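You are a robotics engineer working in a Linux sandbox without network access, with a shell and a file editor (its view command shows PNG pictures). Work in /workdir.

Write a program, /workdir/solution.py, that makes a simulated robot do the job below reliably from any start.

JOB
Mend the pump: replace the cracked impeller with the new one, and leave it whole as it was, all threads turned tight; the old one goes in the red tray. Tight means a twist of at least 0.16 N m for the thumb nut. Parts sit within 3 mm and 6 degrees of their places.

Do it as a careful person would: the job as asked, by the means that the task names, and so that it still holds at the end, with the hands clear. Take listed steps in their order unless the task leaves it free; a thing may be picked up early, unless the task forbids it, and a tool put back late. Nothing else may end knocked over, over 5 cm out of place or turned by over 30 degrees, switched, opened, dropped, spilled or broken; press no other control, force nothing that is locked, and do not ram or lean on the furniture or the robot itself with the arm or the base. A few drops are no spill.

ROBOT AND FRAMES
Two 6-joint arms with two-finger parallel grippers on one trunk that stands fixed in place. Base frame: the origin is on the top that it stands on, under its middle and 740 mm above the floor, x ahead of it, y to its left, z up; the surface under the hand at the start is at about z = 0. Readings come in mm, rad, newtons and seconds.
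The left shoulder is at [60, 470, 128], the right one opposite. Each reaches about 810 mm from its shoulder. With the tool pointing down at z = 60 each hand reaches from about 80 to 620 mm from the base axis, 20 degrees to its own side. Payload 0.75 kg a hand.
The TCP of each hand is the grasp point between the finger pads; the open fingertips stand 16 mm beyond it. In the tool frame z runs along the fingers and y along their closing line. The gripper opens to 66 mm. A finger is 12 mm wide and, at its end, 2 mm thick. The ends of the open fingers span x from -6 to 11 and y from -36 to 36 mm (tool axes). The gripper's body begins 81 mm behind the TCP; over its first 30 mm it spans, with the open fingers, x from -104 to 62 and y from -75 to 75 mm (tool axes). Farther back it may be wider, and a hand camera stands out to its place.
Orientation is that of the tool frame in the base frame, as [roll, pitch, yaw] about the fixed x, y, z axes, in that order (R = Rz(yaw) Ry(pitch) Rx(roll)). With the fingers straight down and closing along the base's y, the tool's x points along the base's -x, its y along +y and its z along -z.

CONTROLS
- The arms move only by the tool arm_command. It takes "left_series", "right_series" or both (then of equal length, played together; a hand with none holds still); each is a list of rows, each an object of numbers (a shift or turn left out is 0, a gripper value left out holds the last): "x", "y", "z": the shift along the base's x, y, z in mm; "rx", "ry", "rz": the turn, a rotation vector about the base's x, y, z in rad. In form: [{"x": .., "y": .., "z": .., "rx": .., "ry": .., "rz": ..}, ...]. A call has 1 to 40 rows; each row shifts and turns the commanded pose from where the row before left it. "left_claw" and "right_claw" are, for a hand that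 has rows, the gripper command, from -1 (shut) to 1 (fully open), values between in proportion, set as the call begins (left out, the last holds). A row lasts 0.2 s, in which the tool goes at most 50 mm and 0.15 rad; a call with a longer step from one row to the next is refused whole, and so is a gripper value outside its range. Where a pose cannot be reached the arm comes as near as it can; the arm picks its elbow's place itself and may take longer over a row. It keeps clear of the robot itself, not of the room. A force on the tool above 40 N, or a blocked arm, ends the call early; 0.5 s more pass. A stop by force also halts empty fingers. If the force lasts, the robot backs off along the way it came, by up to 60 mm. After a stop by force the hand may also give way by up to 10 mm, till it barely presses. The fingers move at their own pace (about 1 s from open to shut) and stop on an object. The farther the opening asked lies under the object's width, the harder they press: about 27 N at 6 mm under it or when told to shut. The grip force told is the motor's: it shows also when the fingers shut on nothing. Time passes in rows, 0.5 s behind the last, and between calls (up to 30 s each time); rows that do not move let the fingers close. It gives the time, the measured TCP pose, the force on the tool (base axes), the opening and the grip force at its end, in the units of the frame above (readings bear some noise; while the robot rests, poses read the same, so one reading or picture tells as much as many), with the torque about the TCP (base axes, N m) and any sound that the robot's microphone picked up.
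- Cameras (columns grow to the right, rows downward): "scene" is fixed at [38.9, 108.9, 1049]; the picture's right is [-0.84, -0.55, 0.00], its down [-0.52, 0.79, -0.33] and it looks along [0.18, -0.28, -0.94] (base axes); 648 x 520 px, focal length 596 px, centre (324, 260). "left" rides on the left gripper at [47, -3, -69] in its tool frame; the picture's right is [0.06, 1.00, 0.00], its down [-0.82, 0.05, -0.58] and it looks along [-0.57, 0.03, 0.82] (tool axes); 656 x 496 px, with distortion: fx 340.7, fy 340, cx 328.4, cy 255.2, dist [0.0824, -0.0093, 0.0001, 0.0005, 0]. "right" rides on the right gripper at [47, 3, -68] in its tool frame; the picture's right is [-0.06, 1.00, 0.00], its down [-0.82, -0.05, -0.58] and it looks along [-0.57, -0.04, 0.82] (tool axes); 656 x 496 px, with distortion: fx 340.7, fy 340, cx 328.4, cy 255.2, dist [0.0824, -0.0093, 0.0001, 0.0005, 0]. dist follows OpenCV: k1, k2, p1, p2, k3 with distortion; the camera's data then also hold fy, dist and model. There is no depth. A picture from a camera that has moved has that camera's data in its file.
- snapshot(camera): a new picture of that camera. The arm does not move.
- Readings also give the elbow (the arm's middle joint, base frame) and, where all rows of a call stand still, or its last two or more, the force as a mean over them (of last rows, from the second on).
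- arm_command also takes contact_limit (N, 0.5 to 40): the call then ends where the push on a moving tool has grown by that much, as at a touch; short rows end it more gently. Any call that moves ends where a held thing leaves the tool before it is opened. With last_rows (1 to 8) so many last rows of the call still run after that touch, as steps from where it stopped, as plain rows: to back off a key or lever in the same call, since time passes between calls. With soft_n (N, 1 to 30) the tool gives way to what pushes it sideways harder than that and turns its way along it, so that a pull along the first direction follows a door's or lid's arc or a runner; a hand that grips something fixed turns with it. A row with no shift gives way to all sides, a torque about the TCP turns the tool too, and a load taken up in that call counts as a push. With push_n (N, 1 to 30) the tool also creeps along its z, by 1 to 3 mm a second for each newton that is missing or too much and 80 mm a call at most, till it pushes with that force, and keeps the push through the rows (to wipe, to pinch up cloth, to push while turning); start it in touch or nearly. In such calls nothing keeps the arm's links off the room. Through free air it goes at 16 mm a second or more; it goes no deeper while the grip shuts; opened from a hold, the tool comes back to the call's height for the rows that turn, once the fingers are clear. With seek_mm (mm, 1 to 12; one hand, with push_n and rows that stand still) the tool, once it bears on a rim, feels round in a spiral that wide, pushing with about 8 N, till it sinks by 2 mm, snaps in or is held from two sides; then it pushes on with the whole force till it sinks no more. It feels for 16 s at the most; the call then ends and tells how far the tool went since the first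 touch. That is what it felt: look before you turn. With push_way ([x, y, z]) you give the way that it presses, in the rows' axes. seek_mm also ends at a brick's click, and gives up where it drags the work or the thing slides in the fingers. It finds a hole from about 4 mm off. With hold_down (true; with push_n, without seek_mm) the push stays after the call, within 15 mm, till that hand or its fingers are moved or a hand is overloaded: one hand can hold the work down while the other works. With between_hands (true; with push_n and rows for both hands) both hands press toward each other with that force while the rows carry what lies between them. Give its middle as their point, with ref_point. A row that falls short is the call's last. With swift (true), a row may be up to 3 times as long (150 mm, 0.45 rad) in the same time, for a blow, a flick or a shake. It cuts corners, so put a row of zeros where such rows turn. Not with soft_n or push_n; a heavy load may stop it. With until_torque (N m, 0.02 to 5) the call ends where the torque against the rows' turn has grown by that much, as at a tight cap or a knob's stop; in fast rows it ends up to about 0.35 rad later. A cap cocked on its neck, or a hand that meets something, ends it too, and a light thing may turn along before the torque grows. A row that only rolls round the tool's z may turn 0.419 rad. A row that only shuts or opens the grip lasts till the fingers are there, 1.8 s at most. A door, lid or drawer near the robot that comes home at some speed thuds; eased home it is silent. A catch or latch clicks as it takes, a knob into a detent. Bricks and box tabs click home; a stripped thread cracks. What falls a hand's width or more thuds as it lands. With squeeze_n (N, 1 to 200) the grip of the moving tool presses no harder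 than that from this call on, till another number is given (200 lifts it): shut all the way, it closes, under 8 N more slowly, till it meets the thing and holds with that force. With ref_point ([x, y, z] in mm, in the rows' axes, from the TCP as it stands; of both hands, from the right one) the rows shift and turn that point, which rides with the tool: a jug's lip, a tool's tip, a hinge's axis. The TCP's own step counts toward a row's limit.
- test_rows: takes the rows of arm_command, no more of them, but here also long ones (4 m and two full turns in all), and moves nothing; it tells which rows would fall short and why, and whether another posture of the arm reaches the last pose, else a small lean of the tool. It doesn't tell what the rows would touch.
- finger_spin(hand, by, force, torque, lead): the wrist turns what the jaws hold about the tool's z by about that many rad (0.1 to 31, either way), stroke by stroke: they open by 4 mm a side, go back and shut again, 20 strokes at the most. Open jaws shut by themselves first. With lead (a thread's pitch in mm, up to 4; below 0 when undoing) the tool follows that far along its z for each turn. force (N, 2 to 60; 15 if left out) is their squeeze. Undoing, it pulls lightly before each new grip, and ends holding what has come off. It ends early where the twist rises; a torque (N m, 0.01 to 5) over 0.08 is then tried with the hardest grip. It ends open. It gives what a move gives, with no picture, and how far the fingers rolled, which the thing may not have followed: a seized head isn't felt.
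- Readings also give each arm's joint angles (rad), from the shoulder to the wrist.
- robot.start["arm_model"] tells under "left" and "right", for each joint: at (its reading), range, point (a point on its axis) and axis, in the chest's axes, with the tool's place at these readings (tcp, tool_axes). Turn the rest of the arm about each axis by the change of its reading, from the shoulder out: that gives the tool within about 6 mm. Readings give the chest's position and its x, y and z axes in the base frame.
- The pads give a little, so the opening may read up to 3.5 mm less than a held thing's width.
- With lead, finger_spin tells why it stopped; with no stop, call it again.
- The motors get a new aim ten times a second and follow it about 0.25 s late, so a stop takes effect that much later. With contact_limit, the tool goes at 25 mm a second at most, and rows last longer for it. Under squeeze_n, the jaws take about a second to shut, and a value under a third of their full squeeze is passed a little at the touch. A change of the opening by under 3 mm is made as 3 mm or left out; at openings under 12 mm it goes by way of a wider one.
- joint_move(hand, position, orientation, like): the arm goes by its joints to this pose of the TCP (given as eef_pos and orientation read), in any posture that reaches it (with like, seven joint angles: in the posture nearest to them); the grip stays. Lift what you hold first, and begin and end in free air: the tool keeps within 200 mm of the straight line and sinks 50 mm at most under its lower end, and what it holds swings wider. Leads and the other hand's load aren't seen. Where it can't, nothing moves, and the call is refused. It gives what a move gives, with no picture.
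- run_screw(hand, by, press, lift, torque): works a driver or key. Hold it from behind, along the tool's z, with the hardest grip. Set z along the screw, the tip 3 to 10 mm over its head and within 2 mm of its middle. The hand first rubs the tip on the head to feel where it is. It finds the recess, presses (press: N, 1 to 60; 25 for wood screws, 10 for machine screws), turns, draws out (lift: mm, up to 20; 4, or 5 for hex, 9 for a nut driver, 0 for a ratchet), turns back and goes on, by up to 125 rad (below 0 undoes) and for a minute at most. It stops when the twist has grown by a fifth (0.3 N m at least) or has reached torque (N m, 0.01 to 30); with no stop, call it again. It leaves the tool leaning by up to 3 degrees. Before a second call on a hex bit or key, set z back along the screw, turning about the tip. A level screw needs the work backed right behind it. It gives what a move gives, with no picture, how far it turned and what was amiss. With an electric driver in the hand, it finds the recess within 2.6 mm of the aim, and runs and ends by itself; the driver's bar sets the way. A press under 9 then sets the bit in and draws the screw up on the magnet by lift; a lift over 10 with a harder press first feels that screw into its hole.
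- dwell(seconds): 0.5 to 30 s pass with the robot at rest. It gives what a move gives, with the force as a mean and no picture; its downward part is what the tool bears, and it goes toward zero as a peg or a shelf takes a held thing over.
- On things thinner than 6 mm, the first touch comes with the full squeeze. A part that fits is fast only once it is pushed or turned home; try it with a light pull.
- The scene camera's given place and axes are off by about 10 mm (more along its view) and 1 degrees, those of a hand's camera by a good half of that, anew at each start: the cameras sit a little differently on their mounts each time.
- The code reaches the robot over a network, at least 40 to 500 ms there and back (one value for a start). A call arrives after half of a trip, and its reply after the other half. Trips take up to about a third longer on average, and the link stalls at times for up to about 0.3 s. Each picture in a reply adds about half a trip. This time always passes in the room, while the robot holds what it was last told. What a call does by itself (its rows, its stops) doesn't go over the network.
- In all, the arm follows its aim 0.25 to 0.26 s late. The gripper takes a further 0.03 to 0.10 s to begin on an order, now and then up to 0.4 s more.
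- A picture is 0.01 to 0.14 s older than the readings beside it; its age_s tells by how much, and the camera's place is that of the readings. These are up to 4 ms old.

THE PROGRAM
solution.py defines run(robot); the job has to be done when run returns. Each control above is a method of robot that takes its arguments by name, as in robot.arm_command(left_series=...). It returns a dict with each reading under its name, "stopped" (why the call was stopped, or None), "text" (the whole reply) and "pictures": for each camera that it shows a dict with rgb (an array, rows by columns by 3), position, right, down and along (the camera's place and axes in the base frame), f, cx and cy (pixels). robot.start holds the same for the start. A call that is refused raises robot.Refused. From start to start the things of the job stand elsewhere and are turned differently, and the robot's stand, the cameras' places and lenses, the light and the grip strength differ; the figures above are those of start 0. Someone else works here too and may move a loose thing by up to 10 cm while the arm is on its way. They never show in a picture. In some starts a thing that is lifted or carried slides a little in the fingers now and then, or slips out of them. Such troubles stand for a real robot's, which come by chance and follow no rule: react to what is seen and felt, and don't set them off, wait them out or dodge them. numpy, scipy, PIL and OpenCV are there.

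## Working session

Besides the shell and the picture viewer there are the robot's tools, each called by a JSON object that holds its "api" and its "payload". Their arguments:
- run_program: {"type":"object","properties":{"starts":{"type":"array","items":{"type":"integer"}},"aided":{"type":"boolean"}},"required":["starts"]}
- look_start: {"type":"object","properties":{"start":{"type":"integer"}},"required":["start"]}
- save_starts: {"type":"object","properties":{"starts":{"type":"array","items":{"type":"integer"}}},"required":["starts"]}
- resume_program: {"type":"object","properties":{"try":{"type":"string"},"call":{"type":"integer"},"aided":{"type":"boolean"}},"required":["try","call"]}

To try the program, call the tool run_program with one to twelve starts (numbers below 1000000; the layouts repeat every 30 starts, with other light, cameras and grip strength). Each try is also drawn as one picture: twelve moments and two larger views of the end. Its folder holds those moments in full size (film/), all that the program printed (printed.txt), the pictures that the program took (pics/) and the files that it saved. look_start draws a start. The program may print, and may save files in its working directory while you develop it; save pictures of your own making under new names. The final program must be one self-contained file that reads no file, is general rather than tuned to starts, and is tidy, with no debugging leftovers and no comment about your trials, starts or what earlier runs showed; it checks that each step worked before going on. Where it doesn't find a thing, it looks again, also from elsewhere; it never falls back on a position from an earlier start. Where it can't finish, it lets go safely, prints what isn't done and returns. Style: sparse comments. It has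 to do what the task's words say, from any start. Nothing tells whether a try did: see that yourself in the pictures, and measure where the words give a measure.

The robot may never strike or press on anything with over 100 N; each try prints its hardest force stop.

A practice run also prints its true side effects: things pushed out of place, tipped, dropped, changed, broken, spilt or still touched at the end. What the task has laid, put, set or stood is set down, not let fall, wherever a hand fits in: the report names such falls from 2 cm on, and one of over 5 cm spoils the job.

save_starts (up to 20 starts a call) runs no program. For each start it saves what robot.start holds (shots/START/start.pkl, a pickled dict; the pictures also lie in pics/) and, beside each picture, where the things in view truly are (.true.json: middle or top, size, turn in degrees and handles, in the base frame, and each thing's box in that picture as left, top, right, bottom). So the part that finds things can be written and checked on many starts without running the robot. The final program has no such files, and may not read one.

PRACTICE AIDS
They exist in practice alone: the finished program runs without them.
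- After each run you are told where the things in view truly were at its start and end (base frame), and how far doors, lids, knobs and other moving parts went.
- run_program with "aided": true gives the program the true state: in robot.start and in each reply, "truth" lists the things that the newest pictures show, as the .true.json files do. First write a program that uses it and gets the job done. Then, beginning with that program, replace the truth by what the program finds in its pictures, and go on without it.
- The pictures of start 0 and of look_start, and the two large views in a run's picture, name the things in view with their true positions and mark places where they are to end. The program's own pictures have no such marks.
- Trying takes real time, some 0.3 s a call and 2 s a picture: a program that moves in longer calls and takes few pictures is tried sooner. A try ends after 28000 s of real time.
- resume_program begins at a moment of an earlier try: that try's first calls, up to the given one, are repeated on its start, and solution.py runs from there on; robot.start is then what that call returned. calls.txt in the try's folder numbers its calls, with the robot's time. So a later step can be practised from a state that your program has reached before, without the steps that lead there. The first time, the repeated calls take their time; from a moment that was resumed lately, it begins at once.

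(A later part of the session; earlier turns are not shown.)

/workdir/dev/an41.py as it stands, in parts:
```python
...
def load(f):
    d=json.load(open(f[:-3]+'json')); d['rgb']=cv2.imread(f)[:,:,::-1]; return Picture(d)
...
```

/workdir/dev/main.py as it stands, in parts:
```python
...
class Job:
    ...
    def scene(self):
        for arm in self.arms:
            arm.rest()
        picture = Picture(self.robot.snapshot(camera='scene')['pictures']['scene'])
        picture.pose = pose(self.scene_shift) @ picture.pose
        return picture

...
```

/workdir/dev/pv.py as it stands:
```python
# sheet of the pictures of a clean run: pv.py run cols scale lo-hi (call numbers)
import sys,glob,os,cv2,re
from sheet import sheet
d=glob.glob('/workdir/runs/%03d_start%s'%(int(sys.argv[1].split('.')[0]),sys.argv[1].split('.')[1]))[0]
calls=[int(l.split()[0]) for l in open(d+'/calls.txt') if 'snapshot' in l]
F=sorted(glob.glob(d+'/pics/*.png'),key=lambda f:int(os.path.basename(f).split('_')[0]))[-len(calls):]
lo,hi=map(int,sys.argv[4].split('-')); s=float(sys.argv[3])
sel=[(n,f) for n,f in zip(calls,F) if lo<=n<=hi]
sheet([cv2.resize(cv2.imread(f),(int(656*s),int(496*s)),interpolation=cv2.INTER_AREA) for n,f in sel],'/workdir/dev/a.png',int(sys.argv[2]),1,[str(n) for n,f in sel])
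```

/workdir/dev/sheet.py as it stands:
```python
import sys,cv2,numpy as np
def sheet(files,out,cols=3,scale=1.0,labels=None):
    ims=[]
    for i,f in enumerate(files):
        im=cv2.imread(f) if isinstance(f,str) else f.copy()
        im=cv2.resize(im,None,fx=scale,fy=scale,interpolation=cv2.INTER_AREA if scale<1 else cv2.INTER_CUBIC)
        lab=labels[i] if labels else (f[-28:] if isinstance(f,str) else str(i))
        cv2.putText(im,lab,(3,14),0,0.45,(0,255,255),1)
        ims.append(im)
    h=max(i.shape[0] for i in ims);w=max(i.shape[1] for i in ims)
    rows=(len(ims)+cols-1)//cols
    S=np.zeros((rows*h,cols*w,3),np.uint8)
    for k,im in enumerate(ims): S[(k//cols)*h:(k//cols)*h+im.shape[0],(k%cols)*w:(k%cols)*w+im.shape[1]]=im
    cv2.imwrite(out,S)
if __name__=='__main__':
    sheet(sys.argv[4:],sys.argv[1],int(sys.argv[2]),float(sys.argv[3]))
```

View /workdir/runs/066_start189/film.png

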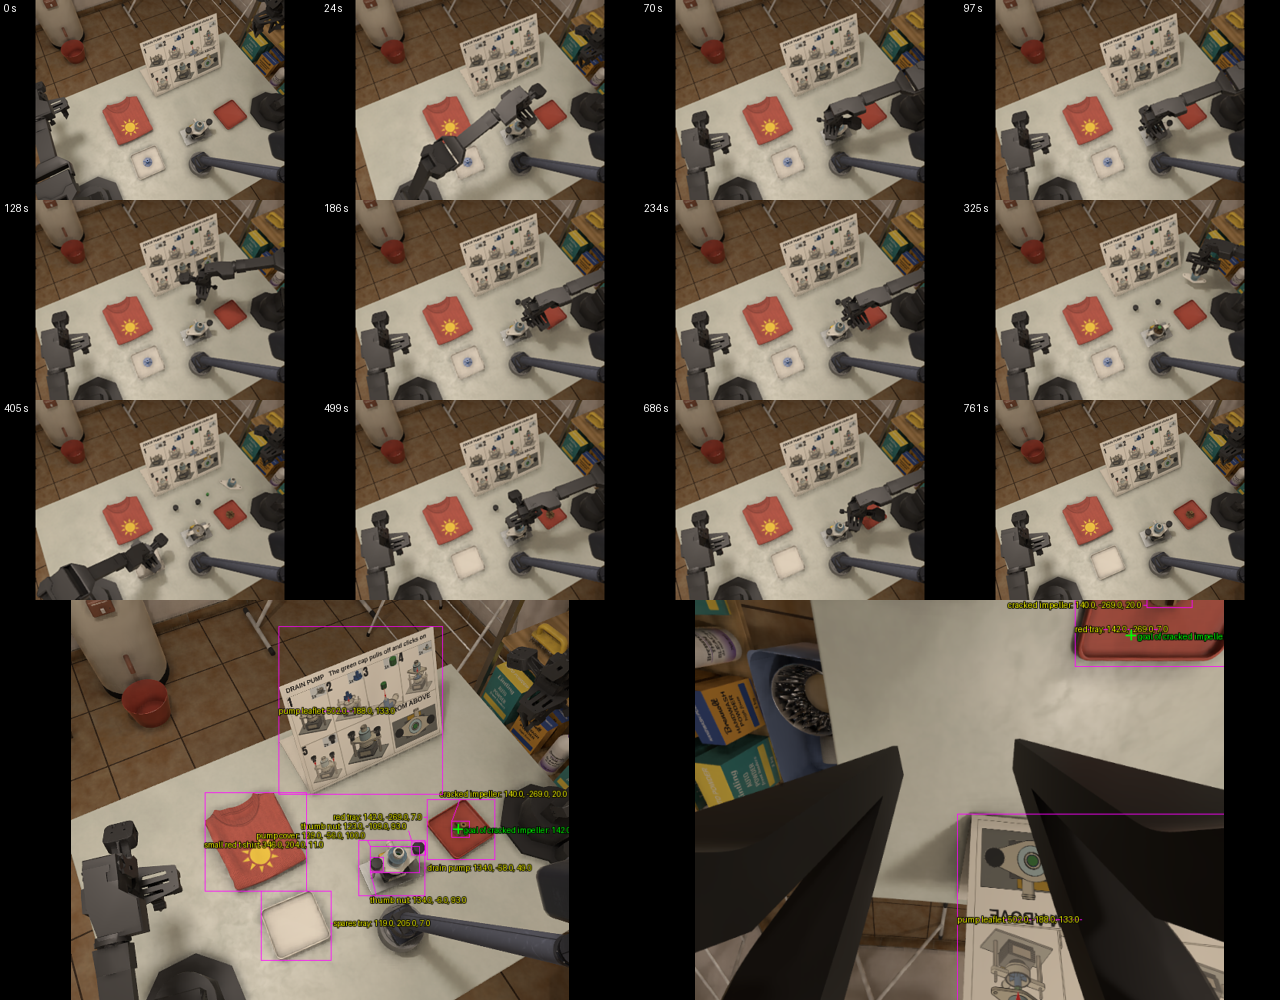

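```bash
cd /workdir; sed -n 52,78p runs/066_start189/calls.txt | tr '\n' ';'; echo; sed -n 140,165p runs/066_start189/calls.txt | tr '\n' ';'; echo; sed -n 58,78p runs/066_start180/calls.txt | tr '\n' ';'; cd dev; python pv.py 66.189 4 .55 52-78; cp a.png b1.png; python pv.py 66.189 4 .55 140-166; cp a.png b2.png; python - <<'E'
import cv2,numpy as np
a,b=cv2.imread('b1.png'),cv2.imread('b2.png')
w=max(a.shape[1],b.shape[1])
cv2.imwrite('a.png',np.vstack([np.pad(x,((0,0),(0,w-x.shape[1]),(0,0))) for x in (a,b)]))
E
sed -n 471,766p ../solution.py
```

```text
52 105.4 s snapshot;53 109.8 s arm_command;54 113.9 s arm_command;55 114.1 s snapshot;56 118.6 s arm_command;57 119.8 s arm_command;58 119.9 s snapshot;59 121.5 s arm_command;60 121.6 s snapshot;61 128.4 s arm_command;62 129.2 s arm_command;63 131.6 s arm_command;64 132.5 s joint_move;65 135.1 s arm_command;66 135.2 s snapshot;67 138.5 s arm_command;68 138.6 s snapshot;69 141.9 s arm_command;70 142.1 s snapshot;71 144.3 s arm_command;72 144.4 s snapshot;73 147.9 s arm_command;74 148.0 s snapshot;75 150.0 s arm_command;76 152.3 s arm_command;77 152.4 s snapshot;78 153.4 s arm_command;
140 270.2 s arm_command;141 270.3 s snapshot;142 272.1 s arm_command;143 274.3 s arm_command;144 274.4 s snapshot;145 275.7 s arm_command;146 277.3 s arm_command;147 279.1 s arm_command;148 279.2 s snapshot;149 286.9 s arm_command;150 287.8 s arm_command;151 289.6 s arm_command;152 290.8 s arm_command;153 291.6 s joint_move;154 296.9 s arm_command;155 297.0 s snapshot;156 299.4 s arm_command;157 299.5 s snapshot;158 304.1 s arm_command;159 304.2 s snapshot;160 306.7 s arm_command;161 306.9 s snapshot;162 310.7 s arm_command;163 310.8 s snapshot;164 312.6 s arm_command;165 314.6 s arm_command;
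58 117.1 s arm_command;59 117.2 s snapshot;60 123.4 s arm_command;61 123.4 s snapshot;62 125.7 s arm_command;63 127.1 s arm_command;64 127.9 s arm_command;65 128.8 s arm_command;66 130.4 s arm_command;67 132.0 s arm_command;68 132.1 s snapshot;69 134.2 s joint_move;70 141.0 s arm_command;71 141.1 s snapshot;72 142.8 s arm_command;73 144.7 s arm_command;74 144.8 s snapshot;75 145.9 s arm_command;76 147.5 s arm_command;77 148.4 s arm_command;78 149.2 s arm_command;# ---------------------------------------------------------------- arms

JOINTS = [0, 1, 3, 4, 5, 6]
SHOULDER, ROLL = 1, 5
SAG = np.radians([0, -.55, -.3, 0, -.1, 0])
FRICTION = np.radians([.17, 1.1, .55, .38, .38, .28])
SCATTER = np.radians([.07, .15, .17, .2, .13, .15])
ROLL_LIMIT = 2.8
STRETCH = 575.
PAD = np.array([0., 0., 10.])


def tool_pose(reply, side):
    return pose(reply[side + '_eef_pos'], Rotation.from_euler('xyz', reply[side + '_orientation']).as_matrix())


class Arm:
    """One arm, steered in joint space with its sag, friction and reading errors allowed for."""

    def __init__(self, robot, side, sounds):
        start, model = robot.start, robot.start['arm_model'][side]
        chest = pose(start['chest position'], np.transpose(start['chest axes']))
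        self.robot, self.side, self.sounds = robot, side, sounds
        self.signs = np.r_[np.ones(5), -np.sign(np.dot(model['axis'][-1], model['tool_axes'][2]))]
        self.zero, self.limits = np.array(model['at'])[JOINTS] * self.signs, np.array(model['range'])[JOINTS]
        self.points = apply(chest, np.array(model['point'])[JOINTS])
        self.axes = unit(np.array(model['axis'])[JOINTS] @ chest[:3, :3].T) * self.signs[:, None]
        self.home = chest @ pose(model['tcp'], Rotation.from_matrix(np.transpose(model['tool_axes'])).as_matrix())
        self.shoulder = self.points[SHOULDER]
        self.wrist = apply(inv(self.home), self.points[4])
        self.offset, self.shift, self.sights = np.zeros(6), np.zeros(3), []
        self.lag = np.c_[SAG, FRICTION]
        self.doubt = np.array([np.diag([.3 * f, .2 * f]) ** 2 for f in FRICTION])
        self.read(start)
        self.aim = self.q.copy()
        self.brightest = dict(start['pictures'][side])
        self.camera = inv(tool_pose(start, side)) @ Picture(self.brightest).pose
        self.part = self.hold = self.grasp = None
        self.resting = self.adrift = False

    def fk(self, q):
        T, axes, points = np.eye(4), np.zeros((6, 3)), np.zeros((6, 3))
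        for i, R in enumerate(turn(self.axes * (q - self.zero)[:, None])):
            axes[i], points[i] = T[:3, :3] @ self.axes[i], apply(T, self.points[i])
            T = T @ pose(self.points[i] - R @ self.points[i], R)
        T = T @ self.home
        return T, np.r_[np.cross(axes, T[:3, 3] - points).T, axes.T]

    def at(self, q=None):
        return pose(self.shift) @ self.fk((self.q if q is None else q) + self.offset)[0]

    def jacobian(self, q, point):
        T, J = self.fk(q + self.offset)
        J[:3] += np.cross(J[3:].T, T[:3, :3] @ point).T
        return J

    def ik(self, T, q):
        weight = np.array([1, 1, 1, 200, 200, 200.])
        for _ in range(40):
            F, J = self.fk(q + self.offset)
            miss, J = gap(T, pose(self.shift) @ F) * weight, J * weight[:, None]
            d = np.linalg.solve(J.T @ J + 4 * np.eye(6), J.T @ miss)
            q = q + d * min(1, .3 / max(abs(d).max(), 1e-9))
            if abs(d).max() < 1e-5:
                break
        if np.linalg.norm(miss) > 1 or (q < self.limits[:, 0] + .04).any() or (q > self.limits[:, 1] - .04).any():
            raise Trouble(f'the {self.side} hand cannot reach {np.round(T[:3, 3])}')
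        return q

    def read(self, reply):
        q = np.array(reply[self.side + '_joint angles'])[JOINTS] * self.signs
        T, J = self.fk(q)
        weight = np.array([1, 1, 1, 300, 300, 300.])
        J, miss = J * weight[:, None], gap(tool_pose(reply, self.side), T) * weight
        self.q = q + np.linalg.solve(J.T @ J + 1e4 * np.eye(6), J.T @ miss)
        self.opening, self.push = reply[self.side + '_opening'], reply[self.side + '_wrist_force'][2]
        self.squeeze, self.twist = reply[self.side + '_grasp_force'], reply[self.side + '_torque'][2]
        self.listen(reply)

    def listen(self, reply):
        self.sounds += re.findall(r'\b(pop|snap)\b', reply['text'])

    def heading(self, p):
        return np.arctan2(*(p - self.shift - self.shoulder)[1::-1])

    def distance(self, p):
        return np.hypot(*(p - self.shoulder)[:2])

    def roll_of(self, T):
        return wrap(yaw(T @ pose(R=DOWN)) - self.heading(T[:3, 3]))

    def facing(self, p, roll=0., lean=0.):
        """The tool at p, pointing down but for an outward lean."""
        return pose(p, rz(self.heading(np.array(p))) @ turn([0, -lean, 0]) @ rz(roll) @ DOWN)

    def lean_for(self, T):
        outward = np.cross(unit((T[:3, 3] - self.shoulder) * [1, 1, 0]), UP)
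        for lean in np.arange(0, .9, .02):
            leaning = pose(T[:3, 3], turn(outward * lean) @ T[:3, :3])
            if np.linalg.norm(apply(leaning, self.wrist) - self.shift - self.shoulder) < STRETCH:
                break
        return lean, leaning

    def within_reach(self, T):
        return self.lean_for(T)[1]

    def send(self, aims, **options):
        rows, last = [], self.aim
        for aim in aims:
            d = gap(self.fk(aim)[0], self.fk(last)[0])
            most = .41 if abs(aim - last)[:ROLL].max() < 1e-9 else .147
            n = int(max(np.linalg.norm(d[:3]) / 49, np.linalg.norm(d[3:]) / most)) + 1
            rows += [dict(zip(('x', 'y', 'z', 'rx', 'ry', 'rz'), (d / n).tolist()))] * n
            last = aim
        for i in range(0, len(rows), 40):
            reply = self.robot.arm_command(**{self.side + '_series': rows[i:i + 40]}, **options)
            if reply['stopped']:
                break
        self.read(reply)
        self.aim, self.resting = last.copy(), False
        if reply['stopped'] or 'out of reach' in reply['text']:
            self.aim, self.adrift = self.q.copy(), True
            raise Trouble(f'the {self.side} arm was stopped')

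    def follow(self, path, free=True, rest=0, **options):
        """Go through joint poses, leading each joint by its friction; free moves refine that lead."""
        path = np.r_[[self.q], path]
        steps, sag, friction = np.diff(path, axis=0), *self.lag.T
        way = np.zeros_like(steps)
        for j in range(6):
            side, k = np.clip((self.aim - self.q - sag)[j] / friction[j], -1, 1), 0
            while k < len(steps):
                end = k + 1
                while end < len(steps) and steps[end, j] * steps[k, j] >= 0 and (steps[k, j] or not steps[end, j]):
                    end += 1
                run = steps[k:end, j].sum()
                side = np.sign(run) if abs(run) > .4 * SCATTER[j] else side
                way[k:end, j], k = side, end
        aims = list(path[1:] + sag + way * friction)
        self.send(aims + aims[-1:] * rest, **options)
        free = free and not self.adrift and abs(self.push) < 5
        for j in np.flatnonzero(free * (abs(way[-1]) == 1) * (abs(self.q - path[0]) > 2 * SCATTER)):
            self.doubt[j, 0, 0] += (.03 * FRICTION[j] * (1 + 8 * abs(self.q - path[0])[:3].sum())) ** 2
            h, miss = np.array([1, way[-1, j]]), path[-1, j] - self.q[j]
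            spread = np.sqrt(h @ self.doubt[j] @ h + 2 * SCATTER[j] ** 2)
            gain = self.doubt[j] @ h / spread ** 2
            self.lag[j] += gain * np.clip(miss, -2.2 * spread, 2.2 * spread)
            self.doubt[j] -= np.outer(gain, h @ self.doubt[j])

    def line(self, T, q, speed):
        """Joint poses along an eased straight line, bent round the trunk where it would pass too near."""
        start = self.at(q)
        ends = np.array([start[:3, 3], T[:3, 3]])
        first, last = (rz(-self.heading(A[:3, 3])) @ A[:3, :3] for A in (start, T))
        spin = Rotation.from_matrix(last @ first.T).as_rotvec()
        clear = min(*np.hypot(*ends[:, :2].T), 160.)
        n = int(1.25 * max(np.linalg.norm(ends[1] - ends[0]) / (.2 * speed), np.linalg.norm(spin) / .11)) + 2
        path = []
        for t in np.arange(1, n + 1) / n:
            t -= .6 * np.sin(2 * np.pi * t) / (2 * np.pi)
            p = [1 - t, t] @ ends
            p[:2] *= max(clear / np.hypot(*p[:2]), 1)
            q = self.ik(pose(p, rz(self.heading(p)) @ turn(t * spin) @ first), q)
            path.append(q)
        return path

    def move(self, T, speed=60., **options):
        self.follow(self.line(T, self.q, speed), **options)

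    def travel(self, T, height, **options):
        """Go up to that height, roll, cross over and come down to T."""
        here, path = self.at(), [self.q]
        if here[2, 3] < height - 5:
            path += self.line(self.within_reach(raised(here, height - here[2, 3])), self.q, 140.)
        roll = self.roll_of(T) - self.roll_of(self.at(path[-1]))
        if abs(roll) > .5:
            n = int(abs(roll) / .38) + 1
            path += [path[-1] + np.eye(6)[ROLL] * roll * k / n for k in range(1, n + 1)]
        if T[2, 3] < height - 5:
            path += self.line(self.within_reach(raised(T, height - T[2, 3])), path[-1], 110. if self.part else 200.)
        self.follow(path[1:] + self.line(T, path[-1], 140.), rest=1, **options)

    def error(self, T, point=PAD):
        return gap(T @ pose(point), self.at() @ pose(point))

    def settle(self, T, point=PAD, side=.8, height=2., lean=.025, spin=.05, tries=8):
        """Correct the pose by small steps, each with the few joints that help most."""
        allowed, stuck = np.array([side, side, height, lean, lean, spin]), np.zeros(6)
        for _ in range(tries):
            miss = self.error(T, point) / allowed
            if np.hypot(*miss[:2]) < 1 and abs(miss[2:]).max() < 1:
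                return
            J, plans = self.jacobian(self.q, point) / allowed[:, None], []
            for use in list(itertools.product((False, True), repeat=6))[1:]:
                use, d = np.array(use), np.zeros(6)
                d[use] = np.linalg.lstsq(J[:, use], miss, rcond=None)[0]
                plans.append((((miss - J @ d) ** 2).sum() + .6 * ((J * SCATTER)[:, use] ** 2).sum(), d))
            start, d = self.q, min(plans, key=lambda plan: plan[0])[1]
            d += stuck * (stuck * d > 0)
            n = int(abs(d).max() / .014) + 1
            self.follow(start + d * np.arange(1, n + 1)[:, None] / n)
            stuck = .5 * d * (abs(self.q - start) < .3 * abs(d))

    def shoulder_turn(self, q, dz):
        return np.eye(6)[SHOULDER] * dz / self.jacobian(q, PAD)[2, SHOULDER]

    def dip(self, dz, pace=4):
        """Sink or press by the shoulder alone, so that no other joint slips."""
        down = self.shoulder_turn(self.q, -dz)
        slack = self.q[SHOULDER] + self.lag[SHOULDER] @ [1, np.sign(down[SHOULDER])] - self.aim[SHOULDER]
        taut = self.aim + np.eye(6)[SHOULDER] * slack * (slack * down[SHOULDER] > 0)
        n = int(abs(dz) / pace) + 1
        self.send([taut + down * k / n for k in range(1, n + 1)])

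    def poised(self, T, dz):
        """The pose from which a dip of dz ends at T."""
        q = self.ik(T, self.q)
        return self.at(q + self.shoulder_turn(q, dz))

    def relax(self):
        slack = self.q + self.lag[:, 0]
        n = int(np.linalg.norm(gap(self.fk(slack)[0], self.fk(self.aim)[0])[:3]) / 12) + 1
        self.send(np.linspace(self.aim, slack, n + 1)[1:])

    def jaws(self, width):
        return {self.side + '_claw': float(np.clip(width / 33 - 1, -1, 1))}

    def open_to(self, width):
        self.send([self.aim] * 4, **self.jaws(width))

    def roll_to(self, angle, pace=.41, wait=0, **options):
        n = int(abs(angle - self.aim[ROLL]) / pace) + 1
        step = np.eye(6)[ROLL] * (angle - self.aim[ROLL]) / n
        self.send([self.aim] * wait + [self.aim + k * step for k in range(1, n + 1)], **options)

    def jump(self, q):
        """Go to joint angles q; unlike rows, this leaves no doubt where the motors are aimed."""
        T, like = self.fk(q)[0], np.insert(q * self.signs, 2, 0)
        self.read(self.robot.joint_move(hand=self.side, position=T[:3, 3].tolist(), like=like.tolist(),
                                        orientation=Rotation.from_matrix(T[:3, :3]).as_euler('xyz').tolist()))
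        self.aim, self.adrift = q.copy(), False

    def rest(self):
        if not self.resting:
            T = self.facing([self.shoulder[0] + 170, .94 * self.shoulder[1], 260])
            self.jump(self.ik(T, np.radians([10, -34, 115, 0, 100, 0])))
            self.resting = True

    def picture(self):
        reply = self.robot.snapshot(camera=self.side)
        self.listen(reply)
        picture = Picture(reply['pictures'][self.side])
        picture.joints = self.q
        return self.place(picture)

    def place(self, picture):
        picture.pose = self.at() @ self.camera
        picture.screen = moved(fingers(self.opening, 64.), inv(self.camera))
        if self.part:
            picture.screen += moved(self.part.shape, inv(self.camera) @ self.hold)
        return picture

    def calibrate(self, picture):
        """Find how the camera sits on the hand from the open fingers, which are dark in every picture."""
        self.brightest['rgb'] = np.maximum(self.brightest['rgb'][:, :, :3], picture.rgb)
        merged, shape = Picture(self.brightest), fingers(self.opening)
        merged.pose = self.camera
        guesses = merged.seek(shape, [pose(self.camera[:3, 2] * d) for d in range(-18, 19, 6)], 60, 6)
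        score, T = merged.best(shape, guesses, (8, 8, 8, .008, .008, .008), pose(), (16, 8, 4, 3))
        if score > .7:
            self.camera = inv(T) @ self.camera
        self.place(picture)

    def learn(self, epoch, T):
        """Estimate the joints' reading errors: the pump, seen at T, stands level and still on the table."""
        if self.sights and abs(self.q - self.sights[-1][1]).max() < .04:
            return
        self.sights = self.sights[-40:] + [(epoch, self.q, inv(self.at() @ self.camera) @ T)]
        for _ in range(3):
            H = np.eye(6) / np.radians(2.5) ** 2
            g, before = -H @ self.offset, None
            for epoch, q, seen in self.sights:
                T, J = self.at(q) @ self.camera @ seen, self.jacobian(q, apply(self.camera, seen[:3, 3]))
                e = np.r_[T[:3, 3], -T[1, 2], T[0, 2], yaw(T)]
                terms = [(J[2:5], e[2:5], np.array([1.2, .006, .006]))]
                if before and before[0] == epoch:
                    change = np.r_[(e - before[2])[:2], wrap(e[5] - before[2][5])]
                    terms.append(((J - before[1])[[0, 1, 5]], change, np.array([1., 1., .006])))
                before = epoch, J, e
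                for A, r, sigma in terms:
                    A, r = A / sigma[:, None], r / sigma
                    weight = 1 / (1 + r @ r / 30)
                    H, g = H + weight * A.T @ A, g - weight * A.T @ r
            self.offset = self.offset + np.linalg.solve(H, g)
```

View /workdir/dev/a.png

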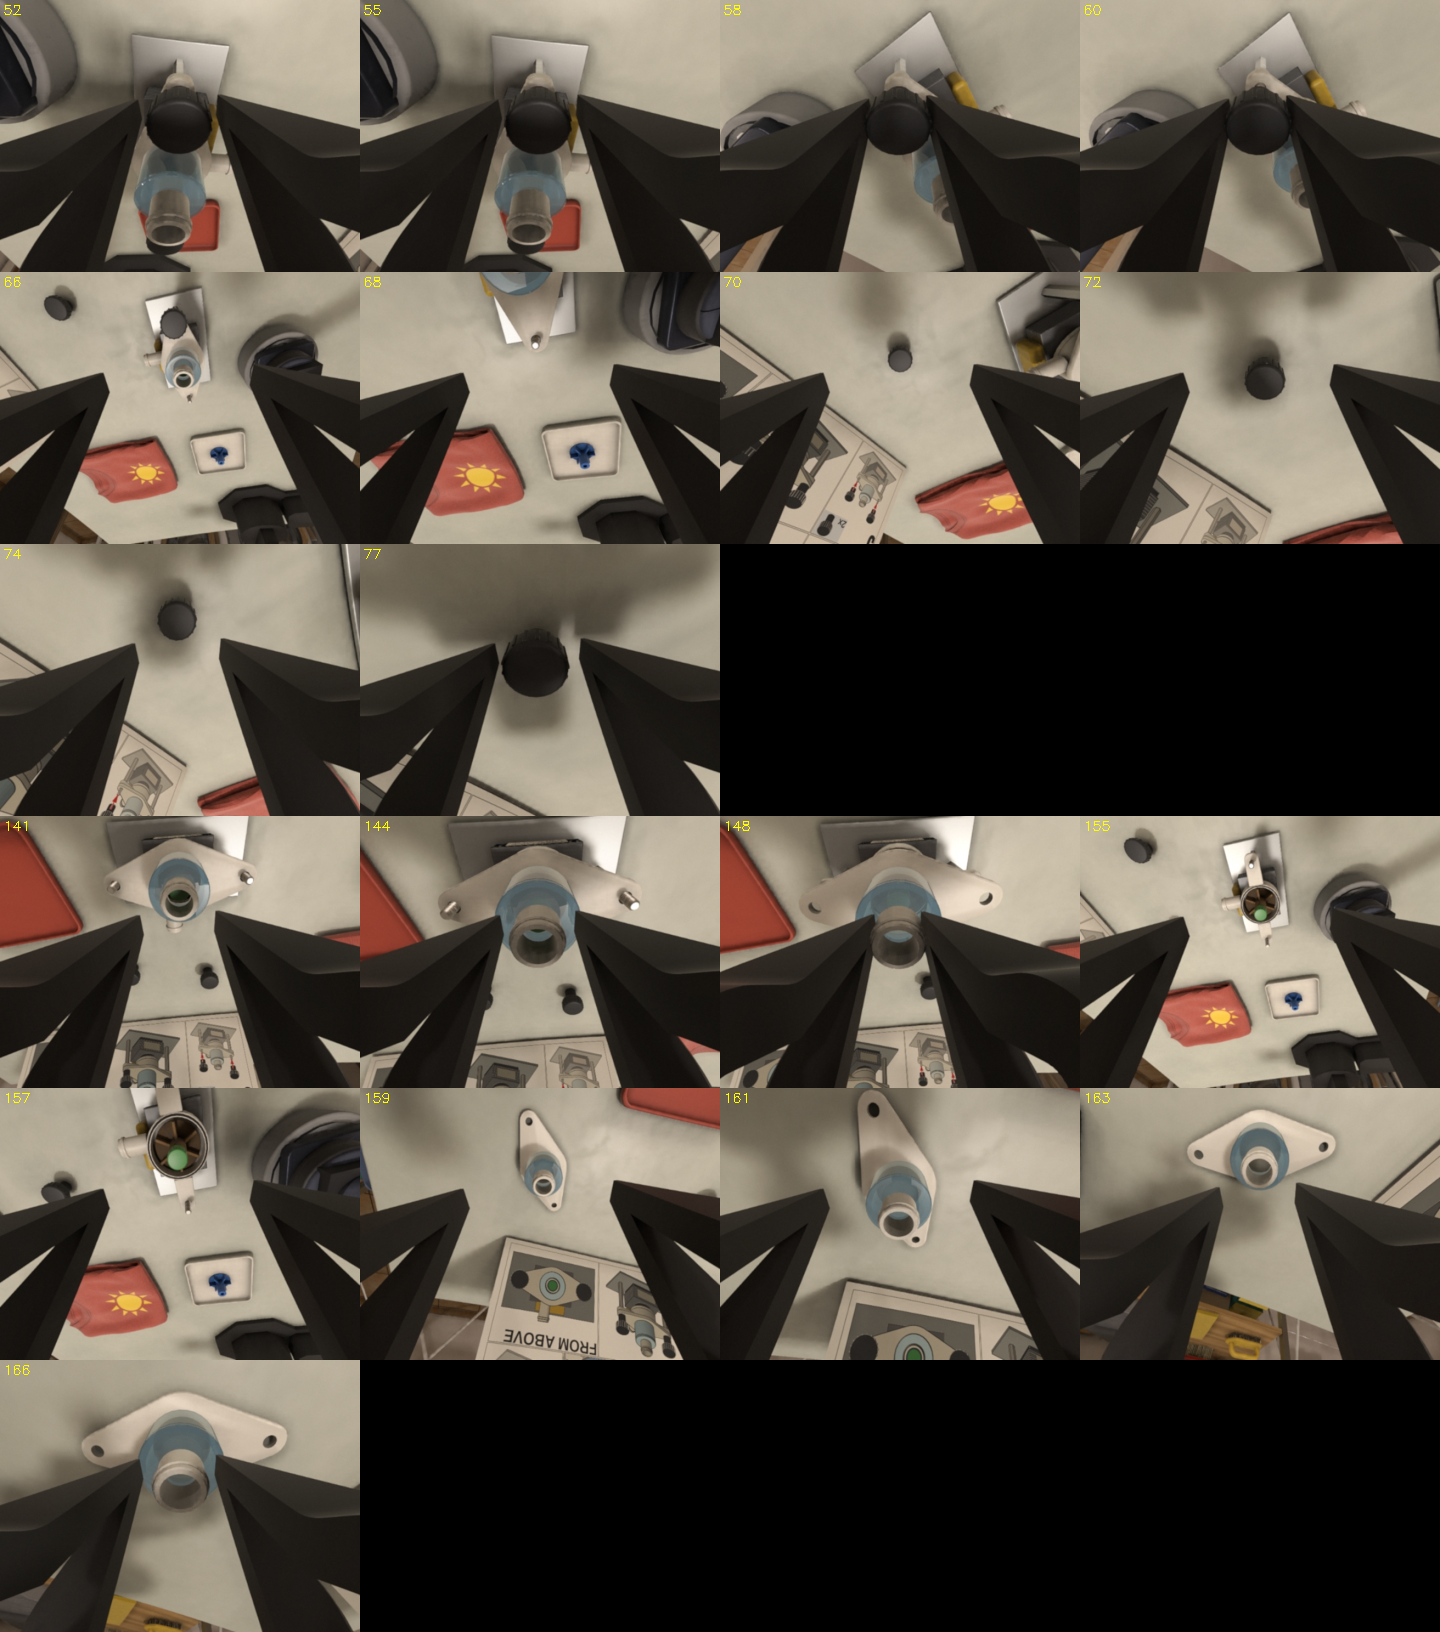

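```bash
cd /workdir/dev; python - <<'E'
import re
for s in (180,191):
    L=[l.split() for l in open(f'../runs/066_start{s}/calls.txt')]
    print(s,[ (l[0],l[1]) for l in L if l[3]=='joint_move'])
E
python pv.py 66.180 6 .45 186-222; cp a.png b1.png; python pv.py 66.191 6 .45 236-310; cp a.png b2.png; python - <<'E'
import cv2,numpy as np
a,b=cv2.imread('b1.png'),cv2.imread('b2.png')
w=max(a.shape[1],b.shape[1])
cv2.imwrite('a.png',np.vstack([np.pad(x,((0,10),(0,w-x.shape[1]),(0,0))) for x in (a,b)]))
E
sed -n 185,220p ../runs/066_start180/calls.txt | tr '\n' ';'; echo;  sed -n 262,275p ../runs/066_start180/calls.txt | tr '\n' ';'; echo; sed -n 356,370p ../runs/066_start180/calls.txt | tr '\n' ';'; echo; sed -n 100,110p ../runs/066_start180/calls.txt | tr '\n' ';'
```

```text
180 [('1', '2.5'), ('2', '4.0'), ('10', '19.6'), ('17', '34.7'), ('69', '134.2'), ('107', '220.2'), ('192', '341.7'), ('216', '372.7'), ('271', '439.9'), ('364', '576.5'), ('455', '707.1')]
191 [('1', '1.6'), ('2', '4.7'), ('10', '22.1'), ('17', '40.3'), ('160', '341.0'), ('190', '390.4'), ('240', '467.2'), ('493', '882.0')]
185 333.0 s snapshot;186 334.6 s arm_command;187 335.9 s arm_command;188 336.7 s arm_command;189 338.3 s arm_command;190 339.9 s arm_command;191 339.9 s snapshot;192 341.7 s joint_move;193 344.9 s arm_command;194 345.0 s snapshot;195 346.9 s arm_command;196 349.1 s arm_command;197 349.1 s snapshot;198 350.1 s arm_command;199 351.6 s arm_command;200 353.4 s arm_command;201 353.5 s snapshot;202 357.9 s arm_command;203 358.0 s snapshot;204 359.6 s arm_command;205 360.4 s arm_command;206 360.4 s snapshot;207 361.7 s arm_command;208 362.5 s arm_command;209 362.5 s snapshot;210 365.1 s arm_command;211 366.1 s arm_command;212 367.1 s arm_command;213 368.6 s arm_command;214 370.2 s arm_command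;215 370.3 s snapshot;216 372.7 s joint_move;217 377.3 s arm_command;218 377.4 s snapshot;219 379.3 s arm_command;220 381.5 s arm_command;
262 430.2 s arm_command;263 430.3 s snapshot;264 431.5 s arm_command;265 431.6 s snapshot;266 433.5 s arm_command;267 434.2 s arm_command;268 435.8 s arm_command;269 437.4 s arm_command;270 437.4 s snapshot;271 439.9 s joint_move;272 444.3 s arm_command;273 444.3 s snapshot;274 446.3 s arm_command;275 448.5 s arm_command;
356 566.8 s arm_command;357 567.7 s arm_command;358 568.7 s arm_command;359 569.7 s arm_command;360 570.6 s arm_command;361 572.2 s arm_command;362 574.0 s arm_command;363 574.1 s snapshot;364 576.5 s joint_move;365 580.6 s arm_command;366 580.7 s snapshot;367 582.6 s arm_command;368 584.6 s arm_command;369 584.7 s snapshot;370 585.6 s arm_command;
100 208.1 s arm_command;101 208.1 s snapshot;102 209.6 s arm_command;103 209.7 s snapshot;104 216.2 s arm_command;105 217.0 s arm_command;106 219.2 s arm_command;107 220.2 s joint_move;108 223.0 s arm_command;109 223.0 s snapshot;110 225.5 s arm_command;
```

View /workdir/dev/a.png

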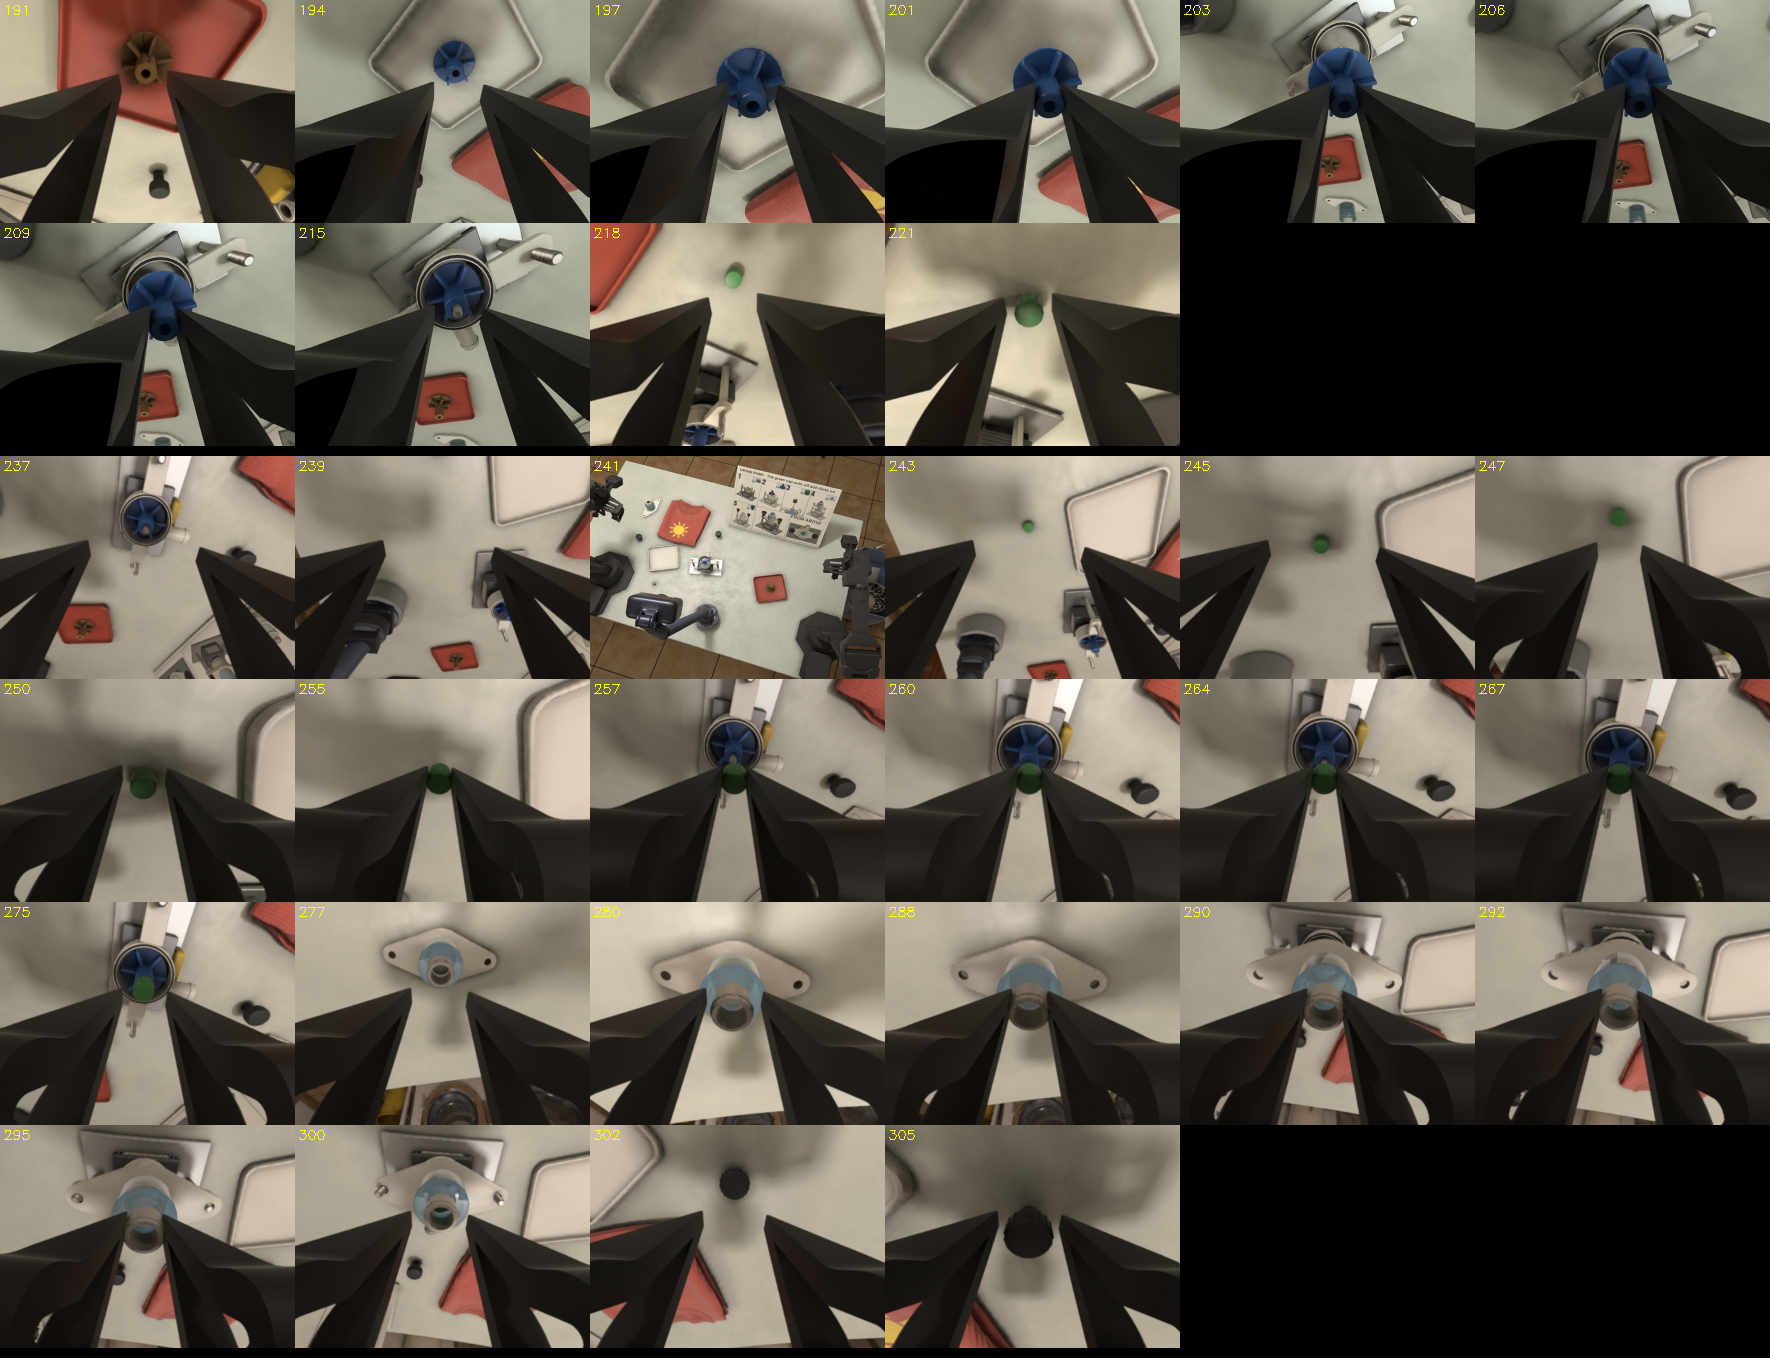

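```bash
cd /workdir/dev; python pv.py 66.180 5 .55 99-135; cat ../start0/pics/000_scene.true.json 2>/dev/null | head -c 1800; ls ../shots | head -3; python - <<'E'
import json,glob
f=sorted(glob.glob('/workdir/shots/*/**/*scene.true.json',recursive=True))[0]
print(f); print(json.dumps(json.load(open(f)))[:2500])
E
```

```text
0
1
10
/workdir/shots/0/pics/000_scene.true.json
{"time_s": 0.0, "things": [{"name": "drain pump", "centre": [171.0, -21.0, 49.0], "size": [140.0, 90.0, 97.0], "yaw": -135.0, "tilt": 0, "foot_top_z": [0.0, 97.0], "box": [246, 330, 335, 400]}, {"name": "new impeller", "centre": [246.0, 227.0, 20.0], "size": [42.0, 42.0, 31.0], "yaw": 174.0, "tilt": 0, "foot_top_z": [4.0, 35.0], "box": [151, 454, 178, 482]}, {"name": "pump cover", "centre": [167.0, -17.0, 100.0], "size": [123.0, 57.0, 56.0], "yaw": -135.0, "tilt": 0, "foot_top_z": [72.0, 128.0], "box": [257, 343, 321, 379]}, {"name": "shaft cap", "centre": [167.0, -17.0, 96.0], "size": [15.0, 15.0, 14.0], "yaw": -135.0, "tilt": 0, "foot_top_z": [89.0, 103.0], "box": [282, 353, 292, 360]}, {"name": "thumb nut", "centre": [204.0, 19.0, 93.0], "size": [27.0, 27.0, 31.0], "yaw": -135.0, "tilt": 0, "foot_top_z": [78.0, 109.0], "box": [245, 355, 264, 374]}, {"name": "thumb nut", "centre": [131.0, -54.0, 93.0], "size": [27.0, 27.0, 31.0], "yaw": -135.0, "tilt": 0, "foot_top_z": [78.0, 109.0], "box": [311, 341, 329, 360]}, {"name": "red tray", "top": [219.0, -236.0, 4.0], "size": [114.0, 104.0], "yaw": -61.0}, {"name": "small red t-shirt", "centre": [446.0, 204.0, 11.0], "corners": [[346.0, 114.0, 17.0], [549.0, 107.0, 2.0], [546.0, 299.0, 10.0], [351.0, 292.0, 19.0]], "top_z": 34.0, "own_corners": [[555.0, 231.0, 12.0], [555.0, 157.0, 8.0], [476.0, 138.0, 9.0], [474.0, 269.0, 11.0]], "lies_open": 0.27, "neck":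 [558.0, 209.0, 8.0], "box": [0, 316, 159, 451]}, {"name": "spares tray", "centre": [246.0, 227.0, 7.0], "size": [130.0, 120.0, 13.0], "yaw": -96.0, "tilt": 0, "foot_top_z": [0.0, 13.0], "box": [112, 414, 217, 520]}, {"name": "red tray", "centre": [219.0, -236.0, 7.0], "size": [130.0, 120.0, 13.0], "yaw": -61.0, "tilt": 0, "foot_top_z": [0.0, 13.0], "box": [299, 218, 368, 289]}, {"name": "pump leaflet", "centre": [602.0, -228.0, 133.0], "size": [420.0, 193.0, 265.0], "yaw": -88.0, "tilt": 0, "foot_top_z": [0.0, 265.0], "box": [8, 0, 264, 261]}]}
```

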